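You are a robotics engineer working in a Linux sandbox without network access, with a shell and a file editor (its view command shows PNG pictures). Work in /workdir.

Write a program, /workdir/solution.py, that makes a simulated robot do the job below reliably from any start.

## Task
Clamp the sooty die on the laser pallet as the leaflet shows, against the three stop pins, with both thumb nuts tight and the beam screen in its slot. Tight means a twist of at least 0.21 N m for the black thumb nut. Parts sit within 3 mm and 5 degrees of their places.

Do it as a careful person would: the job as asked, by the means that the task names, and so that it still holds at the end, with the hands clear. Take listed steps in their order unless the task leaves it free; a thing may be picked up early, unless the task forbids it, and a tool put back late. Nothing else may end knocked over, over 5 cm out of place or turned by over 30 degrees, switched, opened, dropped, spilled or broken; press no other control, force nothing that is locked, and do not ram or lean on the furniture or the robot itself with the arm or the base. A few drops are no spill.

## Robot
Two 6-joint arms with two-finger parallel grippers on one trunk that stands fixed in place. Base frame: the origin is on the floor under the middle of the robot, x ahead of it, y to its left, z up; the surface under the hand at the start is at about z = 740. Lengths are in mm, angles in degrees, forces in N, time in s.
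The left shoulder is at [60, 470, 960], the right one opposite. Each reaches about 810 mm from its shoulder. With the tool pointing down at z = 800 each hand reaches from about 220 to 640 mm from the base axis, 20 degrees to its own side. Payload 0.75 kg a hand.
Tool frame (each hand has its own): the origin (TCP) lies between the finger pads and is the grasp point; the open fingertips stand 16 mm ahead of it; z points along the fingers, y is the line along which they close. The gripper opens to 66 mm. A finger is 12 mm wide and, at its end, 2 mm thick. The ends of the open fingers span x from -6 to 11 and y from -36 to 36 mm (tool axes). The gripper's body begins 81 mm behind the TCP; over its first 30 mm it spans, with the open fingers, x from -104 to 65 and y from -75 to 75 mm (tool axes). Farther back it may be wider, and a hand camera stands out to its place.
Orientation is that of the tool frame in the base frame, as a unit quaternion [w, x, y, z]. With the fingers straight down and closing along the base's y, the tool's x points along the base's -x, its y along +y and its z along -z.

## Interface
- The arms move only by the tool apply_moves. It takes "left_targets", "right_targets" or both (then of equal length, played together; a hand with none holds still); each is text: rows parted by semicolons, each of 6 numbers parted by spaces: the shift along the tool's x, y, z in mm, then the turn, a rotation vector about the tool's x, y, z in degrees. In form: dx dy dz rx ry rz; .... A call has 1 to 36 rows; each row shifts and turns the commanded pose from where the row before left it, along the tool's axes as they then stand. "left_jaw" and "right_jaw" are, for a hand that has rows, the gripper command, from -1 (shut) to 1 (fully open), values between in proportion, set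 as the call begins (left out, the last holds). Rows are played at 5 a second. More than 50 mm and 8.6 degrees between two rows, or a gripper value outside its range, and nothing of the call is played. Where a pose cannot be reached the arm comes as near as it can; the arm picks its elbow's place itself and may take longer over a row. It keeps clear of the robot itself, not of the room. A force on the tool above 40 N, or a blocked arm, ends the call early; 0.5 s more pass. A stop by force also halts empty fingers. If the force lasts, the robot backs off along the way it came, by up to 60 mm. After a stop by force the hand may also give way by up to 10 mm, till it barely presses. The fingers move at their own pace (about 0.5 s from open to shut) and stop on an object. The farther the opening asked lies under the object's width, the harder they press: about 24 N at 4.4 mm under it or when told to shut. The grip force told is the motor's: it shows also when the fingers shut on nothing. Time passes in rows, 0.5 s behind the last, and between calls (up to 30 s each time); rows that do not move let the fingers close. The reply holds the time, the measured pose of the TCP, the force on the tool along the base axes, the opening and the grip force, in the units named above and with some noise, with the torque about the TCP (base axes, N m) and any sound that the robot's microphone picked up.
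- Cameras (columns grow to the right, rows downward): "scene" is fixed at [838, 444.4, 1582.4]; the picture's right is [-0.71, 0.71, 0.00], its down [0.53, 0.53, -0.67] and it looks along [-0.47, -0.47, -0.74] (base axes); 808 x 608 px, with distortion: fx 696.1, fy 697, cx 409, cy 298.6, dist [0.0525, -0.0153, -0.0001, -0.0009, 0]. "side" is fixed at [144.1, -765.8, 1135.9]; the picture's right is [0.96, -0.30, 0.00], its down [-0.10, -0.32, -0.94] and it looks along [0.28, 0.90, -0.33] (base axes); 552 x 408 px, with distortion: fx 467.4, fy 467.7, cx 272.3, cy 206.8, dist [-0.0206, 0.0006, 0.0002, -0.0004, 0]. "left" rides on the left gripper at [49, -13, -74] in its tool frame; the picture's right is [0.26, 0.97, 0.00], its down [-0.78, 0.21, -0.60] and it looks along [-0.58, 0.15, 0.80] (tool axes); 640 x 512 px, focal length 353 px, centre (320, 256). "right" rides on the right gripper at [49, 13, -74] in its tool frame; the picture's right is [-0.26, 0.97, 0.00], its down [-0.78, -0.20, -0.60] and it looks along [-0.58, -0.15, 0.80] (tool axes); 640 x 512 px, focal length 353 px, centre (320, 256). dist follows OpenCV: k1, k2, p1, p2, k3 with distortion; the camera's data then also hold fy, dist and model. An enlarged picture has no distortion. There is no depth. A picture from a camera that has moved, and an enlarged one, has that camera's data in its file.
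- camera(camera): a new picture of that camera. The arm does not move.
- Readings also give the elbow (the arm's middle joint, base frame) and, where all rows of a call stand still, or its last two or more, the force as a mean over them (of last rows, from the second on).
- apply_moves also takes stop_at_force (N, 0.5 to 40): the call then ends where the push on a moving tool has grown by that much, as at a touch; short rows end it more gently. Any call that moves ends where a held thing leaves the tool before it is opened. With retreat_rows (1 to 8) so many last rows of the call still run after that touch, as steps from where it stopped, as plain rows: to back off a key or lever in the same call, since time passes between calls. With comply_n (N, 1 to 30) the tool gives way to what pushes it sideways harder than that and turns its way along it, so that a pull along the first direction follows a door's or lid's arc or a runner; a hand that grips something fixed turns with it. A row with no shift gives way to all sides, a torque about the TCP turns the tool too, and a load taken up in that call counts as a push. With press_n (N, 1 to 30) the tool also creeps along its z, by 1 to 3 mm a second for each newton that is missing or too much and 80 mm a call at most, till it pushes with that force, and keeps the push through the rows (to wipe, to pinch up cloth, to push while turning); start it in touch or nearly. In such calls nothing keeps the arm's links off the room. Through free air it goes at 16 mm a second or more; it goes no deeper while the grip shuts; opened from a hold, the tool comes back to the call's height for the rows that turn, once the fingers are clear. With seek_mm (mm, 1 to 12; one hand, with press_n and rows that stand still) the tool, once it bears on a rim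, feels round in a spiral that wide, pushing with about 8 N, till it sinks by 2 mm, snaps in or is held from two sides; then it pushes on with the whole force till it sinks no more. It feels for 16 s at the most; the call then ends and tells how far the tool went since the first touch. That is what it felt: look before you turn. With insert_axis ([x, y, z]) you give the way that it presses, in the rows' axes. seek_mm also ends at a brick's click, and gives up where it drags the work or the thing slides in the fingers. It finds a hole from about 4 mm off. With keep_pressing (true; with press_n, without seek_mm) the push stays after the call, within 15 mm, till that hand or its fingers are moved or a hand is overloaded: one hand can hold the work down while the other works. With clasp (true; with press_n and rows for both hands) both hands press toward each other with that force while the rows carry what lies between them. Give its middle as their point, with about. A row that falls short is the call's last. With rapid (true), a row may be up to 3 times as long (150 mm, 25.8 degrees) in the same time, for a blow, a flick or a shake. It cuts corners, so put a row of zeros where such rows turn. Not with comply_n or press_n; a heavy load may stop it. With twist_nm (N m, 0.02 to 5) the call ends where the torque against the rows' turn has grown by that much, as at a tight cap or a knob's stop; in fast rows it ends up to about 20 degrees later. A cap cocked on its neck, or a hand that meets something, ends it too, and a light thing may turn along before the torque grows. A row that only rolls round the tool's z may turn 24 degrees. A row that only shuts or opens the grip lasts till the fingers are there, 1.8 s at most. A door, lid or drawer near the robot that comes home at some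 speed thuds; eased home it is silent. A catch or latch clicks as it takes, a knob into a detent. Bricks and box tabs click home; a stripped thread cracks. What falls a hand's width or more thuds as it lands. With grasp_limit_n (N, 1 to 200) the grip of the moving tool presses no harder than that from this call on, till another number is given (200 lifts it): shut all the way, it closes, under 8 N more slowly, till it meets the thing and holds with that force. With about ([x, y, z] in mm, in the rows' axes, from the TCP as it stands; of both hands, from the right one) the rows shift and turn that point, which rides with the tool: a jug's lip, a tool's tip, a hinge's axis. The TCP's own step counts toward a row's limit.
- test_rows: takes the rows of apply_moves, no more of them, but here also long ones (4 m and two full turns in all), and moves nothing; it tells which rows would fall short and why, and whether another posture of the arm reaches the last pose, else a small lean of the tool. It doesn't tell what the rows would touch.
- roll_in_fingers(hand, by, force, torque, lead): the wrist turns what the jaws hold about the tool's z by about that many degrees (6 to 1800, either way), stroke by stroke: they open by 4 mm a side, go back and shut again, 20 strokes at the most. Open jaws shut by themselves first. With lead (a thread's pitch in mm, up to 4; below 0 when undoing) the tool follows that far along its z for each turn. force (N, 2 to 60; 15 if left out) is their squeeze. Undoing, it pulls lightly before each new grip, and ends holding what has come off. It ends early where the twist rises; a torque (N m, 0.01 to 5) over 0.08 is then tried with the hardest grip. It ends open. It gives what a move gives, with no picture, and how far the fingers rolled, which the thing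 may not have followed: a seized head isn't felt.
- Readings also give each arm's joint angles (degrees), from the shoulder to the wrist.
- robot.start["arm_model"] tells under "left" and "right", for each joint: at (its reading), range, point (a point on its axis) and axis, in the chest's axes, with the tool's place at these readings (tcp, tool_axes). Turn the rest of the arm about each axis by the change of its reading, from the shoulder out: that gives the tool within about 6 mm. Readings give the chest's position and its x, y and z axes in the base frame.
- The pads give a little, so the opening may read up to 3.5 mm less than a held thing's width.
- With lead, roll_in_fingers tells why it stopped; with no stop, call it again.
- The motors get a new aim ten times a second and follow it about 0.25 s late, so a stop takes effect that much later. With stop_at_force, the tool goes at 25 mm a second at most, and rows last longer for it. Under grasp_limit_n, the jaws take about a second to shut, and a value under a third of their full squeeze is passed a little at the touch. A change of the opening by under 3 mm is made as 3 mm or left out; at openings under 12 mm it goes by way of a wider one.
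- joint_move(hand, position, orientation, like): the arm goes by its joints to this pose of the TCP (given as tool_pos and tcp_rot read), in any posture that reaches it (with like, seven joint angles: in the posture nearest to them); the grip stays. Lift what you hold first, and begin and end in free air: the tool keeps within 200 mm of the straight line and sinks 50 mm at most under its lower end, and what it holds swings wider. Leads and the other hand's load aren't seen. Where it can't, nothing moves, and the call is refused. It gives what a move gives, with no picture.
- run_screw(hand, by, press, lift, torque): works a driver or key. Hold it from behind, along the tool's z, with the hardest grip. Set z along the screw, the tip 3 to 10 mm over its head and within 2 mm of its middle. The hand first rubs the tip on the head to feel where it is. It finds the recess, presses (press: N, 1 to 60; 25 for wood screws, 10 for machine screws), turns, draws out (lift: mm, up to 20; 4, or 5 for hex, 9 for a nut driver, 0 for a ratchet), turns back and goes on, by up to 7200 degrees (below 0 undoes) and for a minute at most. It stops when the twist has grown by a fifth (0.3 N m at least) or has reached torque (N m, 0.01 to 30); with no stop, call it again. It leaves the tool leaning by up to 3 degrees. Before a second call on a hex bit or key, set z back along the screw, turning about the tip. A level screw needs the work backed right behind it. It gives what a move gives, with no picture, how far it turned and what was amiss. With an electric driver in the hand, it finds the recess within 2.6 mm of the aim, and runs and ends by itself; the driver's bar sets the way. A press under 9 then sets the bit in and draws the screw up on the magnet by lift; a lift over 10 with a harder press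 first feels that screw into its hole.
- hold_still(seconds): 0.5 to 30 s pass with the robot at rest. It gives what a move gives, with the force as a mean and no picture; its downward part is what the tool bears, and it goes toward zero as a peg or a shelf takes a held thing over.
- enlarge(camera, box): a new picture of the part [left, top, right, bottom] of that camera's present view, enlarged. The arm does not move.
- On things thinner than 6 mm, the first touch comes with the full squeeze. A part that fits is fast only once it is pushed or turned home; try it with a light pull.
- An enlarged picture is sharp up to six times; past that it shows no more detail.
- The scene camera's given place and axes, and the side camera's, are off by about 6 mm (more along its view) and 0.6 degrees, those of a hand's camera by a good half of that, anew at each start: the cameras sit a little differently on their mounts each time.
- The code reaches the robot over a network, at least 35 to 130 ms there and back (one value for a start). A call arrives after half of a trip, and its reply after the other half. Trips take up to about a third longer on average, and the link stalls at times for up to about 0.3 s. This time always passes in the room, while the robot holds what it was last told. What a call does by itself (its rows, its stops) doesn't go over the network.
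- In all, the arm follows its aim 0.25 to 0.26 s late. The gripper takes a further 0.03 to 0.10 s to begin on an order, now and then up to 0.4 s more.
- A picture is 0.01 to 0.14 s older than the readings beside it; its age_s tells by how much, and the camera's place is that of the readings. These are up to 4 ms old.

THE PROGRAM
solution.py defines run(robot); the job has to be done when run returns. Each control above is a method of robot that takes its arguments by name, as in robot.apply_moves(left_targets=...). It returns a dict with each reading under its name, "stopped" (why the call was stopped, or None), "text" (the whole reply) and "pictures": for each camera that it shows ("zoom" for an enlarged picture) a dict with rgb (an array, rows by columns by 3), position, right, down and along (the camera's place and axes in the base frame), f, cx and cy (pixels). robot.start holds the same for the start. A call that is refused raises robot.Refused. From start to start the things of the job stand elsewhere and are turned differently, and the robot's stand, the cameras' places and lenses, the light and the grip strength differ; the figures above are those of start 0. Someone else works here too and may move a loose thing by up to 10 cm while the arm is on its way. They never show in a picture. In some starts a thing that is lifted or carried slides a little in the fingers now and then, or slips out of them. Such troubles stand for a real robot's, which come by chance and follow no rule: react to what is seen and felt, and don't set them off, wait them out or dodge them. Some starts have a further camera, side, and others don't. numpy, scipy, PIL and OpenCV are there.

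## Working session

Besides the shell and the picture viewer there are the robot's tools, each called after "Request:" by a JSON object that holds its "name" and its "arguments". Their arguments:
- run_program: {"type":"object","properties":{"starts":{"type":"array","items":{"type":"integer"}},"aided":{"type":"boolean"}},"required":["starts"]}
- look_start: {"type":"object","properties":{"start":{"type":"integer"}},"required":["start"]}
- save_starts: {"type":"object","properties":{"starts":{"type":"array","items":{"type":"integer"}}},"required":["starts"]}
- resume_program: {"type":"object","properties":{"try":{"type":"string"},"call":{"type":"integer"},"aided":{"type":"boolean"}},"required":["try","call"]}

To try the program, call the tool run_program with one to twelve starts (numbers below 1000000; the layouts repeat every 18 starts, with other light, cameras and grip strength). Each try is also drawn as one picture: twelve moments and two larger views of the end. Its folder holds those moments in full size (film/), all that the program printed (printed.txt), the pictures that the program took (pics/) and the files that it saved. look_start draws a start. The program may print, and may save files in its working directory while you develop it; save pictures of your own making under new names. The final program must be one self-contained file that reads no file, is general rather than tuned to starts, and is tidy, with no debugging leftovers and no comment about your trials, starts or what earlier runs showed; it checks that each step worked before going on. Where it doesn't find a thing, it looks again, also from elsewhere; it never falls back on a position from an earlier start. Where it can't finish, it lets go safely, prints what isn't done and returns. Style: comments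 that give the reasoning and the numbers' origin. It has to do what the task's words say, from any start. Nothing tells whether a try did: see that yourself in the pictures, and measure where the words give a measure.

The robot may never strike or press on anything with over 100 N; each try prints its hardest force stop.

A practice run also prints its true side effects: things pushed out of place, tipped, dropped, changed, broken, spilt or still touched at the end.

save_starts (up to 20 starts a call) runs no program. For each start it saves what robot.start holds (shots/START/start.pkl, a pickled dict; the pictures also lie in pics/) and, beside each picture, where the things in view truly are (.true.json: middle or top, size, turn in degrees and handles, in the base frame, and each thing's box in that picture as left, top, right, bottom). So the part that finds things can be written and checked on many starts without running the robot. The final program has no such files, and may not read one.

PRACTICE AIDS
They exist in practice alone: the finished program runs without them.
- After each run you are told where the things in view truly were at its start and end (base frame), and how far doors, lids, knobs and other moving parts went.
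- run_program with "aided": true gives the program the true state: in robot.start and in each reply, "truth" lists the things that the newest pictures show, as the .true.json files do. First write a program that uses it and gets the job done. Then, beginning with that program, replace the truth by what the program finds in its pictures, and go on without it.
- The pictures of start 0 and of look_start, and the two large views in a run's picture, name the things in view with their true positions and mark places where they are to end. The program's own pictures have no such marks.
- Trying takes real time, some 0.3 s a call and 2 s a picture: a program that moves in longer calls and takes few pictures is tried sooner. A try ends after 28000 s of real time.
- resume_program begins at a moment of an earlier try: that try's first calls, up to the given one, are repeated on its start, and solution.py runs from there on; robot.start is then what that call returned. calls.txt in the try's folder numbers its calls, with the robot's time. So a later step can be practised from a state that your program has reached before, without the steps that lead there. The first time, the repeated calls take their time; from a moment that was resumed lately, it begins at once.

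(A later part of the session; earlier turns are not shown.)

```bash
cd /workdir; ls; wc -l src/*; cat mk.sh; cat src/00_head* src/01_note* src/10_geom* src/20_view*
```

```text
all_truth.txt
bars.pkl
cal.pkl
cal2.pkl
dn.py
dv.py
dv2.py
exp
fr_0_left.npz
fr_0_right.npz
fr_5_left.npz
fr_5_right.npz
ld.py
mk.sh
mont.py
o1.txt
o2.txt
pics
plot.py
runs
shots
solution.py
src
src_v1
stair_left.npz
stair_right.npz
start0
t1.py
t10.py
t11.py
t12.py
t13.py
t14.py
t15.py
t16.py
t17.py
t18.py
t19.py
t2.py
t20.py
t21.py
t22.py
t23.py
t24.py
t25.py
t26.py
t27.py
t28.py
t3.py
t30.py
t31.py
t32.py
t33.py
t34.py
t4.py
t40.py
t41.py
t42.py
t43.py
t44.py
t45.py
t46.py
t47.py
t48.py
t5.py
t6.py
t7.py
t8.py
t9.py
views.pkl
     9 src/00_head.py
    40 src/01_note.py
   235 src/10_geom.py
   292 src/20_view.py
   204 src/25_kit.py
   117 src/30_chain.py
   157 src/35_site.py
   192 src/40_arm.py
   129 src/45_hand.py
    85 src/50_find.py
   203 src/60_plan.py
   290 src/70_work.py
   164 src/80_job.py
  2117 total
#!/bin/bash
cat src/*.py $1 > solution.py
import copy
import functools
import itertools

import cv2
import numpy as np
from scipy.spatial import ConvexHull
from scipy.spatial.transform import Rotation

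import time as _time
np.set_printoptions(precision=2, suppress=True, linewidth=200)
_T0 = _time.time()
cv2.setNumThreads(1)
def note(*a):
    with open('notes.txt', 'a') as f:
        print('%5.0f %4.0f' % (_time.time() - _T0, _time.process_time()), *[('%.2f' % x if isinstance(x, (float, np.floating)) else x) for x in a], file=f)
def snap(name, view, items, others=()):
    im = view.rgb[:, :, ::-1].copy()
    for sh, T in items:
        pts, n = visible_edges(view, sh, T, others)
        if len(pts):
            px = view.project(pts); o, _ = edge_peaks(view, px, n, 3)
            for u, g in zip(px, np.abs(o).min(1) < 1):
                cv2.circle(im, tuple(np.rint(u).astype(int).tolist()), 1, (0, 255, 0) if g else (255, 0, 255), -1)
    snap.n = getattr(snap, 'n', 0) + 1
    cv2.imwrite('s%03d_%s.jpg' % (snap.n, name.replace(' ', '_')), im); note('snap', snap.n, name)
import pickle as _pickle, io as _io
class Counting:
    def __init__(s, robot, n=0): s.r, s.n, s.start, s.Refused = robot, n, robot.start, robot.Refused
    def __getattr__(s, k):
        f = getattr(s.r, k)
        def g(**a):
            out = f(**a); s.n += 1; s.t = out.get('t', getattr(s, '_t', 0)); s._t = s.t; return out
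        return g
    _t = 0
def _named():
    d = {k: v for k, v in globals().items() if isinstance(v, (Kind, Shape)) or isinstance(v, type) and v.__module__ == Kind.__module__}
    d.update({'SEAT%d' % i: x for i, x in enumerate(SEATS)}); return d
def checkpoint(job):
    names = {id(v): k for k, v in _named().items()}; robot = job.hands[0].robot; names[id(robot)] = 'robot'
    class P(_pickle.Pickler):
        def persistent_id(s, o): return names.get(id(o))
    with open('state%04d.pkl' % robot.n, 'wb') as f: P(f, 2).dump(job)
    note('CHECKPOINT', robot.n, robot._t)
def restore(data, robot):
    names = dict(_named(), robot=Counting(robot))
    class U(_pickle.Unpickler):
        def persistent_load(s, k): return names[k]
    return U(_io.BytesIO(data)).load()
# ---------------------------------------------------------------------------
# Poses. Lengths are in mm, angles in degrees; a pose is a 4 x 4 matrix.
# ---------------------------------------------------------------------------

DEG = np.pi / 180
UP = np.array([0.0, 0.0, 1.0])


def rot_x(a):
    c, s = np.cos(a * DEG), np.sin(a * DEG)
    return np.array([[1, 0, 0], [0, c, -s], [0, s, c]])


def rot_y(a):
    c, s = np.cos(a * DEG), np.sin(a * DEG)
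    return np.array([[c, 0, s], [0, 1, 0], [-s, 0, c]])


def rot_z(a):
    c, s = np.cos(a * DEG), np.sin(a * DEG)
    return np.array([[c, -s, 0], [s, c, 0], [0, 0, 1]])


def rot_vec(v):
    return cv2.Rodrigues(np.asarray(v, float) * DEG)[0]


def vec_rot(R):
    return Rotation.from_matrix(R).as_rotvec() / DEG


def pose(R=None, p=(0, 0, 0)):
    T = np.eye(4)
    if R is not None:
        T[:3, :3] = R
    T[:3, 3] = p
    return T


def shift(x=0.0, y=0.0, z=0.0):
    return pose(None, (x, y, z))


def inv(T):
    return pose(T[:3, :3].T, -T[:3, :3].T @ T[:3, 3])


def apply(T, points):
    """The points moved by the pose T; with a stack of poses, by each of them."""
    if T.ndim > 2:
        return points @ np.swapaxes(T[..., :3, :3], -1, -2) + T[..., None, :3, 3]
    return np.asarray(points, float) @ T[:3, :3].T + T[:3, 3]


def step_between(A, B):
    """The shift and the rotation vector, in A's axes, that lead from A to B."""
    d = inv(A) @ B
    return np.r_[d[:3, 3], vec_rot(d[:3, :3])]


def stepped(A, step):
    return A @ pose(rot_vec(step[3:]), step[:3])


def turned_about(R, point):
    return pose(R, point - R @ point)


def norm(v):
    return np.sqrt(np.einsum("...i,...i", v, v, dtype=float))


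def unit(v):
    return np.asarray(v, float) / np.maximum(norm(v), 1e-9)[..., None]


def angle_between(a, b):
    return np.arccos(np.clip(unit(a) @ unit(b), -1, 1)) / DEG


def pointing_down(azimuth, tilt=0.0, roll=0.0):
    """A tool that leans out towards azimuth by tilt; at roll 0 its camera looks that way too."""
    return rot_z(azimuth) @ rot_y(-tilt) @ rot_z(roll) @ rot_y(180)


def heading(v):
    return np.arctan2(v[1], v[0]) / DEG


def wrap(a, period=360):
    return (a + period / 2) % period - period / 2


def shortest_turn(a, b):
    """The least rotation that takes the direction a to the direction b."""
    axis = np.cross(a, b)
    if norm(axis) < 1e-8:
        axis = np.cross(a, (0.6, 0.48, 0.64))
    return rot_vec(unit(axis) * angle_between(a, b))


# ---------------------------------------------------------------------------
# Shapes: convex solids, which hide things and can be hit, and the edges that
# a camera can see on them.
# ---------------------------------------------------------------------------

class Solid:
    """A convex body, kept as the planes n.x <= d and a ball round it."""

    def __init__(self, corners):
        corners = np.asarray(corners, float)
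        planes = np.unique(ConvexHull(corners).equations.round(5), axis=0)
        self.n, self.d = planes[:, :3], -planes[:, 3]
        self.corners = corners
        self.middle = (corners.min(0) + corners.max(0)) / 2
        self.radius = norm(corners - self.middle).max()

    def distance(self, points):
        """Signed distance; near corners it errs on the small, safe side."""
        return (points @ self.n.T - self.d).max(-1)

    def skin(self, spacing):
        """The corners, and points about that far apart all over the faces."""
        points = []
        for triangle in self.corners[ConvexHull(self.corners).simplices]:
            n = int(2 * norm(triangle - np.roll(triangle, 1, 0)).max() / spacing) + 1
            points.append(np.array([(i, j, n - i - j) for i in range(n + 1) for j in range(n + 1 - i)]) @ triangle / n)
        points = np.vstack(points)
        return np.vstack([self.corners, points[np.unique(np.rint(points / spacing), axis=0, return_index=True)[1]]])

    def hides(self, points, eye, grow):
        """Which points lie in or behind the body, grown by so many mm, as seen from eye."""
        ray, to_middle = points - eye, self.middle - eye
        reach = self.radius + 2 * max(grow, 0)
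        hidden = ray @ to_middle > norm(ray) * np.sqrt(max(to_middle @ to_middle - reach ** 2, 0))
        hidden |= to_middle @ to_middle < reach ** 2
        if hidden.any():
            rate = self.n @ ray[hidden].T
            rate[rate == 0] = 1e-9
            t = (self.d + grow - self.n @ eye)[:, None] / rate
            hidden[hidden] = np.where(rate < 0, t, 0).max(0, initial=0) < np.where(rate > 0, t, 1).min(0, initial=1)
        return hidden


def box_corners(low, high):
    return np.array(list(itertools.product(*zip(low, high))), float)


class Shape:
    def __init__(self, pitch=1.0):
        self.pitch = pitch      # spacing of the edge points
        self.solids = []
        self.walls = []         # round walls, whose outline depends on the view
        self.edges = np.zeros((0, 4, 3))   # point, tangent, normals of both faces

    def _add(self, *columns):
        self.edges = np.vstack([self.edges, np.stack(np.broadcast_arrays(*columns), 1)])

    def line(self, a, b, face_a=UP, face_b=UP):
        a, b = np.array(a, float), np.array(b, float)
        n = max(int(norm(b - a) / self.pitch), 2)
        u = np.linspace(0, 1, n + 2)[1:-1, None]
        self._add(a + u * (b - a), unit(b - a), np.array(face_a, float), np.array(face_b, float))
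        return self

    def circle(self, centre, radius, face_a=(0, 1), face_b=(0, 1)):
        """The faces' normals are given as (outward, upward)."""
        a = np.linspace(0, 2 * np.pi, max(int(7 * radius / min(self.pitch, 1)), 16), endpoint=False)
        out = np.c_[np.cos(a), np.sin(a), 0 * a]
        self._add(centre + radius * out, np.cross(UP, out),
                  face_a[0] * out + face_a[1] * UP, face_b[0] * out + face_b[1] * UP)
        return self

    def rectangle(self, low, high, z):
        c = [(low[0], low[1], z), (high[0], low[1], z), (high[0], high[1], z), (low[0], high[1], z)]
        for i in range(4):
            self.line(c[i - 1], c[i])
        return self

    def block(self, low, high):
        self.solids.append(Solid(box_corners(low, high)))
        return self

    def box(self, low, high, rounding=0.0):
        """A box and its twelve edges. A rounded edge is seen 0.3 of its radius inside."""
        ends, axes = np.array([low, high], float), np.eye(3)
        for k in range(3):
            i, j = (k + 1) % 3, (k + 2) % 3
            for u, v in itertools.product((0, 1), repeat=2):
                a, b = ends.copy()
                a[i] = b[i] = ends[u, i] - (2 * u - 1) * 0.3 * rounding
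                a[j] = b[j] = ends[v, j] - (2 * v - 1) * 0.3 * rounding
                self.line(a, b, axes[i] * (2 * u - 1), axes[j] * (2 * v - 1))
        return self.block(ends[0] + 0.3 * rounding, ends[1] - 0.3 * rounding)

    def lathe(self, profile, at=(0, 0, 0)):
        """A convex body of revolution; profile is its (radius, z) from the foot up."""
        profile, at = np.array(profile, float), np.array(at, float)
        slope = unit(np.diff(profile, axis=0))
        faces = [(0, -1)] + [(dz, -dr) for dr, dz in slope] + [(0, 1)]
        for k, (r, z) in enumerate(profile):
            self.circle(at + z * UP, r, faces[k], faces[k + 1])
        for (r0, z0), (r1, z1) in zip(profile, profile[1:]):
            if r0 == r1:
                self.walls.append((at, r0, z0, z1))
        a = np.linspace(0, 2 * np.pi, 16, endpoint=False)
        self.solids.append(Solid(np.vstack([at + np.c_[r * np.cos(a), r * np.sin(a), 0 * a + z]
                                            for r, z in profile])))
        return self

    def hides(self, points, eye, grow):
        hidden = np.zeros(len(points), bool)
        for solid in self.solids:
            hidden |= solid.hides(points, eye, grow)
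        return hidden

    def distance(self, points):
        return np.min([solid.distance(points) for solid in self.solids], axis=0)

    def outline(self, eye):
        """The edge points that are seen from eye, and their tangents, in the shape's frame."""
        sight = unit(eye - self.edges[:, 0])
        facing = np.maximum(*np.einsum("ni,nfi->fn", sight, self.edges[:, 2:]))
        points, tangents = [self.edges[facing > 0.05, 0]], [self.edges[facing > 0.05, 1]]
        for at, r, z0, z1 in self.walls:
            off = (eye - at)[:2]
            if norm(off) > 1.5 * r:
                z = np.linspace(z0, z1, int((z1 - z0) / min(self.pitch, 1)) + 3)[1:-1]
                for side in (-1, 1):
                    a = np.arctan2(off[1], off[0]) + side * np.arccos(r / norm(off))
                    points.append(at + np.c_[0 * z + r * np.cos(a), 0 * z + r * np.sin(a), z])
                    tangents.append(np.tile(UP, (len(z), 1)))
        points, tangents = np.vstack(points), np.vstack(tangents)
        seen = ~self.hides(points, eye, -0.12)
        return points[seen], tangents[seen]
# ---------------------------------------------------------------------------
# Pictures, and the fit of a shape's edges to them.
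# ---------------------------------------------------------------------------

class View:
    """A picture without distortion, the camera's pose, and the fingers in front of it."""

    def __init__(self, picture, camera=None):
        rgb = np.asarray(picture["rgb"], np.uint8)
        self.f, self.centre = float(picture["f"]), np.array([picture["cx"], picture["cy"]], float)
        if picture.get("dist") is not None:
            K = np.array([[self.f, 0, self.centre[0]], [0, self.f, self.centre[1]], [0, 0, 1]])
            lens = K.copy()
            lens[1, 1] = picture.get("fy", self.f)
            rgb = cv2.undistort(rgb, lens, np.asarray(picture["dist"], float), None, K)
        self.rgb = rgb
        self.size = np.array(rgb.shape[1::-1])
        self.smooth = cv2.GaussianBlur(rgb.astype(np.float32), (0, 0), 0.7)
        axes = np.array([picture["right"], picture["down"], picture["along"]], float).T
        self.stated = pose(Rotation.from_matrix(axes).as_matrix(), picture["position"])
        self.camera = self.stated if camera is None else camera
        self.fingers = []       # (shape, pose in the camera's frame)
        self._edges = {}

    def project(self, points):
        p = apply(inv(self.camera), points)
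        return p[..., :2] / np.maximum(p[..., 2:], 1e-3) * self.f + self.centre - PIXEL_MIDDLE

    def rays(self, pixels):
        p = (np.asarray(pixels, float) + PIXEL_MIDDLE - self.centre) / self.f
        return np.concatenate([p, np.ones(p.shape[:-1] + (1,))], -1) @ self.camera[:3, :3].T

    def on_level(self, pixels, z):
        rays, eye = self.rays(pixels), self.camera[:3, 3]
        return eye + rays * ((z - eye[2]) / np.minimum(rays[..., 2:], -1e-3))

    def inside(self, pixels, margin=2):
        return ((pixels >= margin) & (pixels < self.size - 1 - margin)).all(-1)

    def sees(self, points, others=(), grow=1.0):
        """Which points are in the picture, hidden neither by the fingers nor by the others."""
        points = np.atleast_2d(points)
        seen = self.inside(self.project(points), 3)
        covers = [(s, self.camera @ T, 1.0) for s, T in self.fingers] + [(s, T, grow) for s, T in others]
        for shape, T, extra in covers:
            if seen.any():
                back = inv(T)
                seen[seen] = ~shape.hides(apply(back, points[seen]), apply(back, self.camera[:3, 3]), extra)
        return seen

    def scale(self, point):
        """Pixels to the millimetre at a world point."""
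        return self.f / max(apply(inv(self.camera), point)[2], 1)

    def cover(self, things):
        """A mask of the pixels in which these (shape, world pose) lie."""
        mask = np.zeros(self.rgb.shape[:2], np.uint8)
        for shape, T in things:
            for solid in shape.solids:
                corners = apply(T, solid.corners)
                if apply(inv(self.camera), corners)[:, 2].max() > 0:
                    pixels = np.clip(self.project(corners), -2e4, 2e4).astype(np.int32)
                    cv2.fillConvexPoly(mask, cv2.convexHull(pixels), 1)
        return mask > 0

    def clear(self):
        """The pixels that the fingers leave free."""
        return ~self.cover([(shape, self.camera @ T) for shape, T in self.fingers])

    def without(self, things):
        """The same picture, with the pixels of these things left out of searches."""
        view = copy.copy(self)
        view.clear, view._edges = self.clear & ~self.cover(things), {}
        return view

    def hsv(self):
        return cv2.cvtColor(self.smooth / 255, cv2.COLOR_RGB2HSV)

    def edges(self, blur):
        """For each of WAYS directions, how clearly each pixel lies on an edge across it: 0 to 1."""
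        if blur not in self._edges:
            soft = cv2.GaussianBlur(self.smooth, (0, 0), blur)
            gx, gy = (cv2.Sobel(soft, cv2.CV_32F, i, 1 - i, scale=blur * 2.5 / 8) for i in (1, 0))
            xx, xy, yy = (cv2.transform(g, np.full((1, 3), 1 / 3)) for g in (gx * gx, gx * gy, gy * gy))
            total = xx + yy + 1e-6
            strength = 255 * total / (total + 12.0 ** 2) * self.clear      # a step of 12 grey levels counts half
            strength[[0, -1]] = strength[:, [0, -1]] = 0
            cos, sin = (xx - yy) / (2 * total), xy / total
            self._edges[blur] = np.array([
                (np.square(np.square(cv2.addWeighted(cos, np.cos(2 * a), sin, np.sin(2 * a), 0.5))) * strength)
                .astype(np.uint8) for a in np.arange(WAYS) * np.pi / WAYS])
        return self._edges[blur]

    def index(self, points, shifts=None):
        """Where in the flattened picture the points fall, or the points moved by each of the shifts."""
        p = apply(inv(self.camera), points).astype(np.float32)
        x, y, z = p[..., 0], p[..., 1], p[..., 2]
        if shifts is not None:
            s = (shifts @ self.camera[:3, :3]).astype(np.float32)
            x, y, z = x + s[:, :1], y + s[:, 1:2], z + s[:, 2:]
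        scale = np.float32(self.f) / np.maximum(z, 1)
        column, row = (np.clip(v * scale + np.float32(c), 0, n - 1).astype(np.int32)
                       for v, c, n in zip((x, y), self.centre, self.size))
        return row * np.int32(self.size[0]) + column

    def colours(self, pixels):
        pixels = np.asarray(pixels, np.float32)
        flat = pixels.reshape(len(pixels), -1, 2)
        found = cv2.remap(self.smooth, flat, None, cv2.INTER_LINEAR, borderMode=cv2.BORDER_REPLICATE)
        return found.reshape(pixels.shape[:-1] + (3,))


PIXEL_MIDDLE = 0.5      # cx and cy count from the picture's corner, arrays from a pixel's middle
WAYS = 16
FAINT_EDGE = 2.0        # grey levels a pixel; the cameras' grain stays under it


def visible_edges(view, shape, T, others=(), spacing=3.0):
    """Edge points of the shape at T, about spacing pixels apart, and their normals in the picture.

    With others=None, points count even where they are hidden or outside the picture.
    """
    points, tangents = shape.outline(apply(inv(T), view.camera[:3, 3]))
    points, tangents = apply(T, points), tangents @ T[:3, :3].T
    pixels = view.project(points)
    along = view.project(points + 0.05 * tangents) - pixels
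    stretch = norm(along) / 0.05 * min(shape.pitch, 1.5)
    keep = np.diff(np.floor(np.r_[0, np.cumsum(np.minimum(stretch / spacing, 1))])) > 0
    if keep.any() and others is not None:
        keep[keep] = view.sees(points[keep], others)
    return points[keep], unit(along[keep])[:, ::-1] * (1, -1)


def pixel_jacobian(view, points, pivot):
    """Pixels per mm and per degree of a small motion about the pivot pose, along its axes."""
    p = apply(inv(view.camera), points)
    lens = np.zeros((len(p), 2, 3))
    lens[:, 0, 0] = lens[:, 1, 1] = view.f / p[:, 2]
    lens[:, :, 2] = -view.f * p[:, :2] / p[:, 2:] ** 2
    axes = pivot[:3, :3].T
    motion = np.concatenate([np.broadcast_to(axes, (len(p), 3, 3)),
                             np.cross(axes, (points - pivot[:3, 3])[:, None]) * DEG], 1)
    return lens @ view.camera[:3, :3].T @ motion.transpose(0, 2, 1)


def edge_peaks(view, pixels, normals, reach):
    """Along each normal: the offsets of the colour steps found there, and their steepness."""
    s = np.arange(-reach - 2, reach + 3, dtype=float)
    tangents = normals[:, ::-1] * (-1, 1)
    grid = (pixels[:, None, None] + s[None, :, None, None] * normals[:, None, None]
            + np.array([-1.3, 0, 1.3])[None, None, :, None] * tangents[:, None, None])
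    profile = view.colours(grid).mean(2)
    steep = norm(profile[:, 2:] - profile[:, :-2]) / (2 * np.sqrt(3))
    a, b, c = steep[:, :-2], steep[:, 1:-1], steep[:, 2:]
    peak = (b > a) & (b >= c) & (b > FAINT_EDGE)
    offsets = s[2:-2] + 0.5 * (a - c) / np.minimum(a - 2 * b + c, -1e-6)
    return np.where(peak, offsets, 1e3), np.where(peak, b, 0)


class Fit:
    """The result of a fit: the pose, the share of edge points that lie on edges, their number."""

    def __init__(self, T, share=0.0, count=0, spread=None):
        self.pose, self.share, self.count = T, share, count
        self.spread = np.eye(6) * 1e4 if spread is None else spread
        self.merit = count - 0.5 * (count / max(share, 1e-9) - count)      # hits less half the misses
        # True poses have 0.7 to 1 of their edge points on edges, false ones under 0.4.
        self.good = share > 0.55 and count > 40


def fit_edges(views, shape, T, doubt, others=(), pivot=None, reaches=(8, 4, 2), anchor=None):
    """Move the shape from T until its edges lie on the pictures' edges.

    doubt is the standard deviation of the pose anchor (T if left out), along and about the
    axes of the pose pivot (the anchor itself if left out); it holds what the pictures leave open.
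    """
    anchor = T if anchor is None else anchor
    pivot = anchor if pivot is None else pivot
    prior = np.diag(np.asarray(doubt, float) ** -2.0)
    to_anchor = inv(pivot) @ anchor
    result = Fit(T)
    for reach in reaches:
        frame = T @ inv(to_anchor)
        away = step_between(pivot, frame)
        rows, offsets, weights = [], [], []
        for view in views:
            points, normals = visible_edges(view, shape, T, others)
            if len(points):
                o, steep = edge_peaks(view, view.project(points), normals, int(reach) + 1)
                rows.append(np.einsum("ni,nij->nj", normals, pixel_jacobian(view, points, frame)))
                offsets.append(o)
                weights.append(steep / (steep + 3 * FAINT_EDGE))
        if sum(map(len, rows)) < 8:
            return Fit(T)
        J, offsets, weights = np.vstack(rows), np.vstack(offsets), np.vstack(weights)
        x = np.zeros(6)
        for width in np.geomspace(reach * 0.7, max(reach * 0.25, 0.6), 7):
            # Each point is drawn to the steps near it, softly at first and then only to the nearest.
            miss = offsets - (J @ x)[:, None]
            pull = weights * np.exp(-0.5 * np.minimum((miss / width) ** 2, 60))
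            total = pull.sum(1)
            aim = (pull * miss).sum(1) / np.maximum(total, 1e-9)
            # Neighbouring points err together: about eight of them count as one.
            w = total / (total + 0.15) / (8 * max(width, 0.5) ** 2)
            information = J.T @ (J * w[:, None]) + prior
            x += np.linalg.solve(information, J.T @ (w * aim) - prior @ (away + x))
        T = stepped(frame, x) @ to_anchor
        on_edge = np.abs(offsets - (J @ x)[:, None]).min(1) < 1.0
        result = Fit(T, on_edge.mean(), int(on_edge.sum()), np.linalg.inv(information))
    return result


def edge_score(view, index, normals, blur):
    """How well each row of pixels lies on edges across the normals: 0 to 1."""
    way = np.rint(np.arctan2(normals[:, 1], normals[:, 0]) / np.pi * WAYS).astype(np.int32) % WAYS
    return view.edges(blur).take(index + way * np.int32(view.size.prod())).sum(-1) / (255 * len(normals))


def search_edges(view, shape, T, doubt, others=(), pivot=None, tries=4):
    """Poses within the doubt of T that match the picture best, by a narrowing random search."""
    pivot = T if pivot is None else pivot
    points, normals = visible_edges(view, shape, T, others, spacing=5.0)
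    if len(points) < 8:
        return [T]
    pick = np.linspace(0, len(points) - 1, min(len(points), 200)).astype(int)
    points, normals = points[pick], normals[pick]
    local = apply(inv(pivot), points)
    doubt = np.asarray(doubt, float)
    J = pixel_jacobian(view, points, pivot) * doubt
    gram = np.einsum("nij,nik->jk", J, J) / len(J)
    gains, modes = np.linalg.eigh(gram)
    gains = np.sqrt(np.maximum(gains, 1e-9))      # pixels moved by one deviation of each mode
    rng = np.random.default_rng(0)
    seeds, blur = np.zeros((1, 6)), float(np.clip(np.ceil(gains[-1] / 7), 1, 8))
    spread, number = np.ones(6) * 1.2, 4000
    while True:
        z = seeds[np.arange(number) % len(seeds)] + rng.normal(size=(number, 6)) * spread
        z[:len(seeds)] = seeds
        x = z @ modes.T * doubt
        turns = Rotation.from_rotvec(x[:, 3:] * DEG).as_matrix()
        moved = apply(pivot, local @ turns.transpose(0, 2, 1) + x[:, None, :3])
        score = edge_score(view, view.index(moved), normals, blur) - 0.004 * (z * z).sum(1)
        best = []
        rest = np.argsort(-score)[:400]
        while len(rest) and len(best) < 12:
            best.append(rest[0])
            rest = rest[norm((z[rest] - z[rest[0]]) * gains) > 1.5 * blur]
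        seeds = z[best]
        if blur == 1 and number < 4000:
            return [stepped(pivot, x[k]) @ inv(pivot) @ T for k in best[:tries]]
        spread, number = np.minimum(1.2 * blur / gains, 0.7), 1800
        blur = max(float(np.floor(blur * 0.65)), 1.0)


def locate(views, shape, T, doubt, others=(), pivot=None, tries=3):
    """Search round T in the first view, then fit in all of them; the best fit wins."""
    fits = [fit_edges(views, shape, start, doubt, others, pivot, (5, 3, 2), T)
            for start in [T] + search_edges(views[0], shape, T, doubt, others, pivot, tries)]
    return max(fits, key=lambda fit: fit.merit)


def grid(xs, ys, zs=(0,)):
    return np.array(list(itertools.product(xs, ys, zs)), float)


def scan(view, shape, turns, places, blur, count=60):
    """The edge score of the shape for each of the turns (rows) at each of the places (columns)."""
    scores = np.zeros((len(turns), len(places)))
    # Within a cell of 80 mm the camera sees about the same outline.
    cells = np.unique(np.floor((places - places.min(0))[:, :2] / 80), axis=0, return_inverse=True)[1].ravel()
    for cell in np.unique(cells):
        here = places[cells == cell]
        middle = here.mean(0)
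        for k, R in enumerate(turns):
            points, normals = visible_edges(view, shape, pose(R, middle), None, 2.0)
            if len(points):
                pick = np.linspace(0, len(points) - 1, count).astype(int)
                scores[k, cells == cell] = edge_score(view, view.index(points[pick], here - middle), normals[pick], blur)
    return scores


def best_poses(scores, turns, places, apart, number):
    """The best of a scan, each at least so far from the better ones, as (score, pose)."""
    best, turn = scores.max(0), scores.argmax(0)
    found = []
    while len(found) < number and best.max() > 0:
        k = best.argmax()
        found.append((best[k], pose(turns[turn[k]], places[k])))
        best[norm((places - places[k])[:, :2]) < apart] = 0
    return found
```

```bash
cd /workdir; cat src/25_kit* src/30_chain*
```

```text
# ---------------------------------------------------------------------------
# The kit. The world's origin is the middle of the pallet's top; x points away
# from the robot, y to its left. Sizes are measured in the hand cameras' pictures.
# ---------------------------------------------------------------------------

BOARD_TOP, TABLE_TOP = -20.0, -32.0
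STUDS = [np.array([0.0, y, 63.4]) for y in (70, -70)]      # their tips
RIBS = np.array([(-114.0, -95, -12), (-114, -228, -12)])     # the straps are kept on these
SCREEN_RAILS = pose(rot_z(90), (48, -228, 15))      # the screen's pose in them
RINGS = [(38, 173), (38, 229), (38, 285), (-28, 191), (-28, 257)]


def pallet_shape():
    shape = Shape(1.5).box((-62.5, -120, BOARD_TOP), (62.5, 120, 0))
    for hole in ((32.3, 24), (32.3, -24), (0, 50.3), (0, 100), (0, -100)):
        shape.circle(np.r_[hole, 0], 5.2)
    for y in (24, -24):
        shape.rectangle((-22.45, y - 6.55), (22.45, y + 6.55), 0)
    shape.rectangle((48.8, -60.4), (55.2, 60.4), 0)
    for stud in STUDS:
        shape.lathe([(4, 0), (4, stud[2] - 1), (3, stud[2])], stud * (1, 1, 0))
    return shape


def fixture_shape():
    """The pallet and the board under it."""
    shape = pallet_shape()
    shape.rectangle((-159, -319.5), (74.5, 319.5), BOARD_TOP - 0.5)
    shape.block((-159, -319.5, TABLE_TOP), (74.5, 319.5, BOARD_TOP - 0.5))
    for ring in RINGS:
        shape.lathe([(9.95, BOARD_TOP), (9.95, -10)], np.r_[ring, 0]).circle(np.r_[ring, -10], 5.75)
    for x in (38.4, 51.6):      # the rails that hold the beam screen
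        shape.box((x, -268.4, BOARD_TOP), (x + 6, -188.4, -4.6))
    for x, y, z in RIBS:
        shape.block((x - 11, y - 20, BOARD_TOP), (x + 11, y + 20, z - 0.3))
    return shape


def finger_shape(side):
    """One finger in the tool's frame, with the gripper shut: a wedge and the knuckle behind it."""
    sections = [(16, -1, 8.9, -0.1, 1.9), (-14, -11.4, 19.3, 2.8, 15), (-40, -21, 33, 5, 28), (-72, -21, 28, 7, 29)]
    shape = Shape()
    for pair in zip(sections, sections[1:]):
        shape.solids.append(Solid([(x, side * y, z) for z, x0, x1, y0, y1 in pair
                                   for x in (x0, x1) for y in (y0, y1)]))
    return shape


def fingertip_outline(opening):
    """The three edges of each fingertip that the hand's camera sees against the background."""
    shape, facing = Shape(0.7), unit((1, 0, -1))
    for side in (1, -1):
        for a, b in [((-1, -0.13, 16), (8.9, -0.13, 16)), ((-1, -0.13, 16), (-7.95, 1.8, -4)),
                     ((8.9, 1.9, 16), (12.9, 10.6, -4))]:
            shape.line(*[(x, side * (opening / 2 + y), z) for x, y, z in (a, b)], facing, facing)
    return shape


PALLET, FIXTURE = pallet_shape(), fixture_shape()
FINGERS = {side: finger_shape(side) for side in (1, -1)}


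LEVEL = 3.0     # degrees; a fit gives a small part's tilt to about one


def is_level(R):
    return np.abs(R[2]).max() > np.cos(LEVEL * DEG)


class Kind:
    """A kind of part. Its frame lies in its middle, z up as it is fitted, x along its length.

    colour is its ranges of hue (degrees), saturation and value; rests are the ways it can stand
    or lie, the usual one first; turns are those that leave it the same, if it isn't round.
    """

    def __init__(self, name, shape, colour, rests, turns=None):
        self.name, self.shape, self.colour, self.rests = name, shape, colour, rests
        self.round = turns is None
        self.turns = np.array([pose(R) for R in turns or [rot_z(a) for a in range(0, 360, 10)]])
        self.corners = np.vstack([solid.corners for solid in shape.solids])
        self.half = self.corners.max(0)
        self.skin = np.vstack([solid.skin(15) for solid in shape.solids])

    def foot(self, R):
        """How far its middle is over its lowest point, turned by R."""
        return -(self.corners @ R[2]).min()

    def levelled(self, T):
        """T made level where it is so within a fit's error; a lying round part gets its y level."""
        R = T[:3, :3]
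        if self.round and abs(R[2, 2]) < np.cos(LEVEL * DEG):
            return T @ pose(rot_z(heading(R[2])))
        upmost = R[:, np.abs(R[2]).argmax()]
        return pose(shortest_turn(upmost * np.sign(upmost[2]), UP) @ R, T[:3, 3]) if is_level(R) else T

    def nearest_alike(self, T, to):
        """The pose that looks the same as T and is turned least from the pose to."""
        if self.round:
            return pose(shortest_turn(to[:3, 2], T[:3, 2]) @ to[:3, :3], T[:3, 3])
        return max(T @ self.turns, key=lambda A: np.trace(A[:3, :3].T @ to[:3, :3]))

    def difference(self, A, B):
        """How far apart two poses of it are, in mm and in degrees."""
        step = step_between(A, self.nearest_alike(B, A))
        return norm(step[:3]), norm(step[3:])

    def headings(self, rest, step):
        """The rest turned about the vertical in steps of about so many degrees, none twice."""
        alike = lambda yaw: self.difference(pose(rest), pose(rot_z(yaw) @ rest))[1] < 1
        period = 0 if alike(90) else 180 if alike(180) else 360
        return [rot_z(a) @ rest for a in np.linspace(0, period, max(round(period / step), 1), endpoint=False)]


def turned_shape(height, *profiles):
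    shape = Shape(0.5)
    for profile in profiles:
        shape.lathe(profile, (0, 0, -height / 2))
    return shape


def box_shape(half, rounding, holes=()):
    shape = Shape(0.8).box(-np.array(half), half, rounding)
    for x, radius, face in holes:
        shape.circle(np.array([x, 0, face * half[2]]), radius, (0, face), (0, face))
    return shape


SHANK = [(3.6, 0), (5, 1.4), (5, 12)]
HALF_TURNS = [np.eye(3), rot_z(180), rot_x(180), rot_y(180)]
STUD_HOLE = -2.3        # where along a strap; the hole for the post's peg is 30 farther

AS_FITTED, ON_SIDE, ON_END, UPSIDE_DOWN = np.eye(3), rot_x(90), rot_y(90), rot_x(180)
LEANING = rot_y(24)     # a bar with one end on the board and the other on the table

PIN = Kind("stop pin", turned_shape(38, SHANK, [(8, 12), (8, 36.5), (6.5, 38)]),
           ((-22, 22), (0.42, 1), (0.08, 1)), (AS_FITTED, ON_SIDE, UPSIDE_DOWN))
POST = Kind("heel post", turned_shape(53, SHANK, [(9, 12), (9, 45.6), (8.6, 46)], [(3, 46), (3, 51.4), (1.4, 53)]),
            ((-180, 180), (0, 0.6), (0, 1)), (AS_FITTED, ON_SIDE))      # a mirror: any pale colour
NUT = Kind("thumb nut", turned_shape(15, [(9, 0), (9, 4)], [(14.6, 4), (14.6, 14.4), (14, 15)])
           .circle(7.5 * UP, 4.3).circle(-7.5 * UP, 5.2, (0, -1), (0, -1)),
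           ((-180, 180), (0, 0.6), (0, 0.38)), (AS_FITTED, ON_SIDE, UPSIDE_DOWN))
BAR = Kind("rest bar", box_shape((22, 6, 10.5), 0.4),
           ((26, 62), (0.55, 1), (0.12, 1)), (AS_FITTED, ON_SIDE, LEANING, ON_END), HALF_TURNS)
DIE = Kind("die", box_shape((42, 24, 9), 0.6, [(16, 11.45, 1), (-16, 11.45, 1)]),
           ((-180, 180), (0, 0.3), (0, 0.46)), (AS_FITTED, UPSIDE_DOWN, ON_SIDE, ON_END), HALF_TURNS[:2])
STRAP = Kind("strap clamp", box_shape((39, 12, 6), 0.4, [(STUD_HOLE + dx, r, face) for face in (1, -1)
                                                        for dx, r in ((0, 5), (30, 4.1))]),
             ((-165, -115), (0.3, 1), (0.05, 1)), (AS_FITTED, ON_SIDE, ON_END), HALF_TURNS[::2])
SCREEN = Kind("beam screen", box_shape((60, 3, 35), 1.1),
              ((95, 165), (0.3, 1), (0.05, 1)), (AS_FITTED, ON_SIDE), HALF_TURNS)

# In N, as the arm bears them; the small parts' weight is lost in the joints' friction.
WEIGHTS = {DIE: 5.0, STRAP: 1.5}


class Seat:
    """Where a part is put. On its way down it can first catch on something entry mm higher.

    lead is the point of it that has to find its way in. It comes down off its place by aside and
    turned about that point by rock, and once past the entry goes as far over to the other side.
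    The task allows 3 mm and 5 degrees; slack leaves room for what a picture can be off by.
    """

    def __init__(self, kind, T, entry=0, lead=None, aside=(0, 0), rock=(0, 0, 0), slack=(2.2, 3.8)):
        self.kind, self.pose, self.entry, self.slack = kind, T, entry, slack
        self.aside, self.rock = np.array(aside), np.array(rock)
        self.lead = apply(T, -kind.foot(T[:3, :3]) * T[2, :3] if lead is None else lead)

    def way_in(self):
        """The motions that take the part from its place to each step of its way there, and beyond.

        The steps are so short that catching on a rim does no harm.
        """
        steps = [(self.entry + z, 1, 1) for z in (3, 1, -1, -3)]
        if self.aside.any():
            steps += [(self.entry - 3.5, side, 1) for side in (0, -1)]
        if self.rock.any():
            steps += [(self.entry - 3.7, -1, share) for share in (0.6, 0.25, 0)]
        steps += [(z, -0.7, 0) for z in np.arange(self.entry - 5.5, -7.5, -2.5)]
        return [shift(*side * self.aside, z) @ turned_about(rot_vec(share * self.rock), self.lead)
                for z, side, share in steps]

    def holds(self, T):
        return all(np.less(self.kind.difference(self.pose, T), self.slack))

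    def __str__(self):
        return f"the {self.kind.name} at ({self.pose[0, 3]:.0f}, {self.pose[1, 3]:.0f}) on the pallet"


THREAD_START, NUT_HOME, THREAD_PITCH = 61.5, 53.6, 1.25     # heights of a nut's middle; an M8 thread

# The leaflet's steps, in its order. The nuts are tightened before the last one.
SEATS = [
    *(Seat(PIN, shift(x, y, 7), 12) for x, y in ((32.3, 24), (32.3, -24), (0, 50.3))),
    # Pockets and slot leave under half a millimetre: one end goes in first and feels for its wall.
    *(Seat(BAR, shift(0, y, 5.5), 5, (-22, 0, -10.5), (2.2, 0), (0, -10, 0)) for y in (24, -24)),
    # The die comes down clear of the pins' heads and then goes over against them; it touches at 0.3.
    Seat(DIE, pose(rot_z(90), (0.5, 0.5, 25)), 11, aside=(-1.6, -1.6), slack=(1.7, 2)),
    *(Seat(POST, shift(0, y, 14.5), 12) for y in (100, -100)),
    *(Seat(STRAP, pose(rot_z(a)) @ shift(70 - STUD_HOLE, 0, 40), 29.5, (STUD_HOLE, 0, -6)) for a in (90, -90)),
    *(Seat(NUT, shift(0, y, THREAD_START), 9.5, slack=(2.2, 8)) for y in (70, -70)),
    Seat(SCREEN, pose(rot_z(90), (52, 0, 23)), 12, (-60, 0, -35), (0, 3.5), (5, 0, 0)),
]
# ---------------------------------------------------------------------------
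# An arm's joints: where the readings say the tool is, and where it truly is.
# ---------------------------------------------------------------------------

# Link lengths as robot.start["arm_model"] gives them: the upper arm is cranked.
UPPER_ARM = np.array([59.55, 0.0, 300.0])
FOREARM, HAND = 300.0, 199.7
CRANK = np.arctan2(UPPER_ARM[0], UPPER_ARM[2]) / DEG


class Chain:
    """The six moving joints of one arm, and a Kalman filter for what their readings leave out.

    The filter's state is: the joints' offsets (6), the arm's stand (6), the hand's seat (6),
    the bending of shoulder and elbow (2), and a rest that holds only near the last view (6).
    The task puts the joints' errors at 2 to 6 degrees in all; the stand is at first unknown.
    """

    DOUBT = np.r_[[2.0] * 6, 90, 90, 20, 0.7, 0.7, 8, [1.5] * 3, [0.4] * 3, 0.5, 0.5, [0.4] * 3, [0.1] * 3]
    NEAR = 30.0     # degrees of joint travel over which the rest fades

    def __init__(self, sign):
        self.sign = sign        # 1 for the right arm, -1 for the left, whose joints count mirrored
        self.shoulder = np.array([60.0, -470.0 * sign, 960.0])
        self.base = shift(-470, -40, -772)      # first guess: the pallet lies amid the hands' reach
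        self.state = np.zeros(len(self.DOUBT))
        self.spread = np.diag(self.DOUBT ** 2)
        self.seen_at = np.zeros(6)

    def links(self, q):
        """The elbow, the wrist and the tool's pose, in the base frame."""
        waist = rot_z(self.sign * q[0])
        forearm = waist @ rot_y(q[1] + q[2])
        R = forearm @ rot_z(self.sign * q[3]) @ rot_y(q[4]) @ rot_z(self.sign * q[5])
        elbow = self.shoulder + waist @ rot_y(q[1]) @ UPPER_ARM
        wrist = elbow + FOREARM * forearm[:, 2]
        return elbow, wrist, pose(R, wrist + HAND * R[:, 2])

    def forward(self, q):
        return self.links(q)[2]

    def inverse(self, T):
        """The joints, elbow up, for one pose or a stack of them; out of reach the elbow is straight."""
        w = T[..., :3, 3] - HAND * T[..., :3, 2] - self.shoulder
        upper = norm(UPPER_ARM)
        d = np.clip(norm(w), 60, upper + FOREARM - 0.01)
        waist = np.arctan2(w[..., 1], w[..., 0])
        lean = (np.arctan2(norm(w[..., :2]), w[..., 2])
                - np.arccos((upper ** 2 + d ** 2 - FOREARM ** 2) / (2 * upper * d)))
        bend = np.arccos((d ** 2 - upper ** 2 - FOREARM ** 2) / (2 * upper * FOREARM))
        forearm = Rotation.from_euler("ZY", np.stack([waist, lean + bend], -1)).as_matrix()
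        M = np.swapaxes(forearm, -1, -2) @ T[..., :3, :3]
        q = np.stack([self.sign * waist, lean, bend, self.sign * np.arctan2(M[..., 1, 2], M[..., 0, 2]),
                      np.arccos(np.clip(M[..., 2, 2], -1, 1)),
                      self.sign * np.arctan2(M[..., 2, 1], -M[..., 2, 0])], -1)
        return q / DEG + np.array([0, -CRANK, CRANK, 0, 0, 0])

    def bending(self, q):
        """How far out from the shoulder and from the elbow the hand's weight hangs, in forearms."""
        levers = np.zeros(np.shape(q))
        levers[..., 2] = np.sin((q[..., 1] + q[..., 2]) * DEG)
        levers[..., 1] = np.sin((q[..., 1] + CRANK) * DEG) + levers[..., 2]
        return levers

    def _fading(self, q):
        return np.exp(-norm(q - self.seen_at) / self.NEAR)

    def _offsets(self, q, state):
        return state[:6] + np.r_[0, state[18:20], 0, 0, 0] * self.bending(q)

    def stand(self, state=None):
        """The base frame's pose in the world, as this arm's shoulder gives it."""
        state = self.state if state is None else state
        return self.base @ shift(*state[6:9]) @ turned_about(rot_vec(state[9:12]), self.shoulder)

    def _model(self, q, state):
        return stepped(self.stand(state) @ self.forward(q + self._offsets(q, state)), state[12:18] + state[20:])

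    def true_pose(self, q):
        """The tool's pose in the world at these readings."""
        return self._model(q, self.state * np.r_[np.ones(20), np.full(6, self._fading(q))])

    def joints_for(self, T):
        """The readings at which the tool truly is at the world pose T, or at each of a stack."""
        q, rest = self.seen_at, 0
        for _ in range(3 if T.ndim == 2 else 1):
            hand = stepped(np.eye(4), self.state[12:18] + rest * self.state[20:])
            bent = self.inverse(inv(self.stand()) @ T @ inv(hand))
            q = bent - self._offsets(bent - self._offsets(bent, self.state), self.state)
            rest = self._fading(q)
        return q

    def _jacobian(self, q, state):
        T = self._model(q, state)
        return np.array([step_between(T, self._model(q, state + d)) * 100
                         for d in np.eye(len(state)) / 100]).T

    def move_on(self, q):
        """Carry the filter to the readings q. Gives the doubt of the tool's pose there."""
        keep = np.r_[np.ones(20), np.full(6, self._fading(q))]
        self.state = self.state * keep
        self.spread = self.spread * np.outer(keep, keep) + np.diag((1 - keep ** 2) * self.DOUBT ** 2)
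        self.seen_at = q
        J = self._jacobian(q, self.state)
        return np.sqrt(np.diag(J @ self.spread @ J.T))

    def learn(self, T, spread):
        """Take in that the tool was seen at T, with that covariance, where the filter now stands."""
        # The readings are rounded to 0.1 mm and about 0.05 degrees.
        spread = spread + np.diag([0.1] * 3 + [0.05] * 3) ** 2
        state = self.state
        for _ in range(3):
            J = self._jacobian(self.seen_at, state)
            gain = self.spread @ J.T @ np.linalg.inv(J @ self.spread @ J.T + spread)
            miss = step_between(self._model(self.seen_at, state), T)
            state = self.state + gain @ (miss + J @ (state - self.state))
        self.state, self.spread = state, self.spread - gain @ J @ self.spread
```

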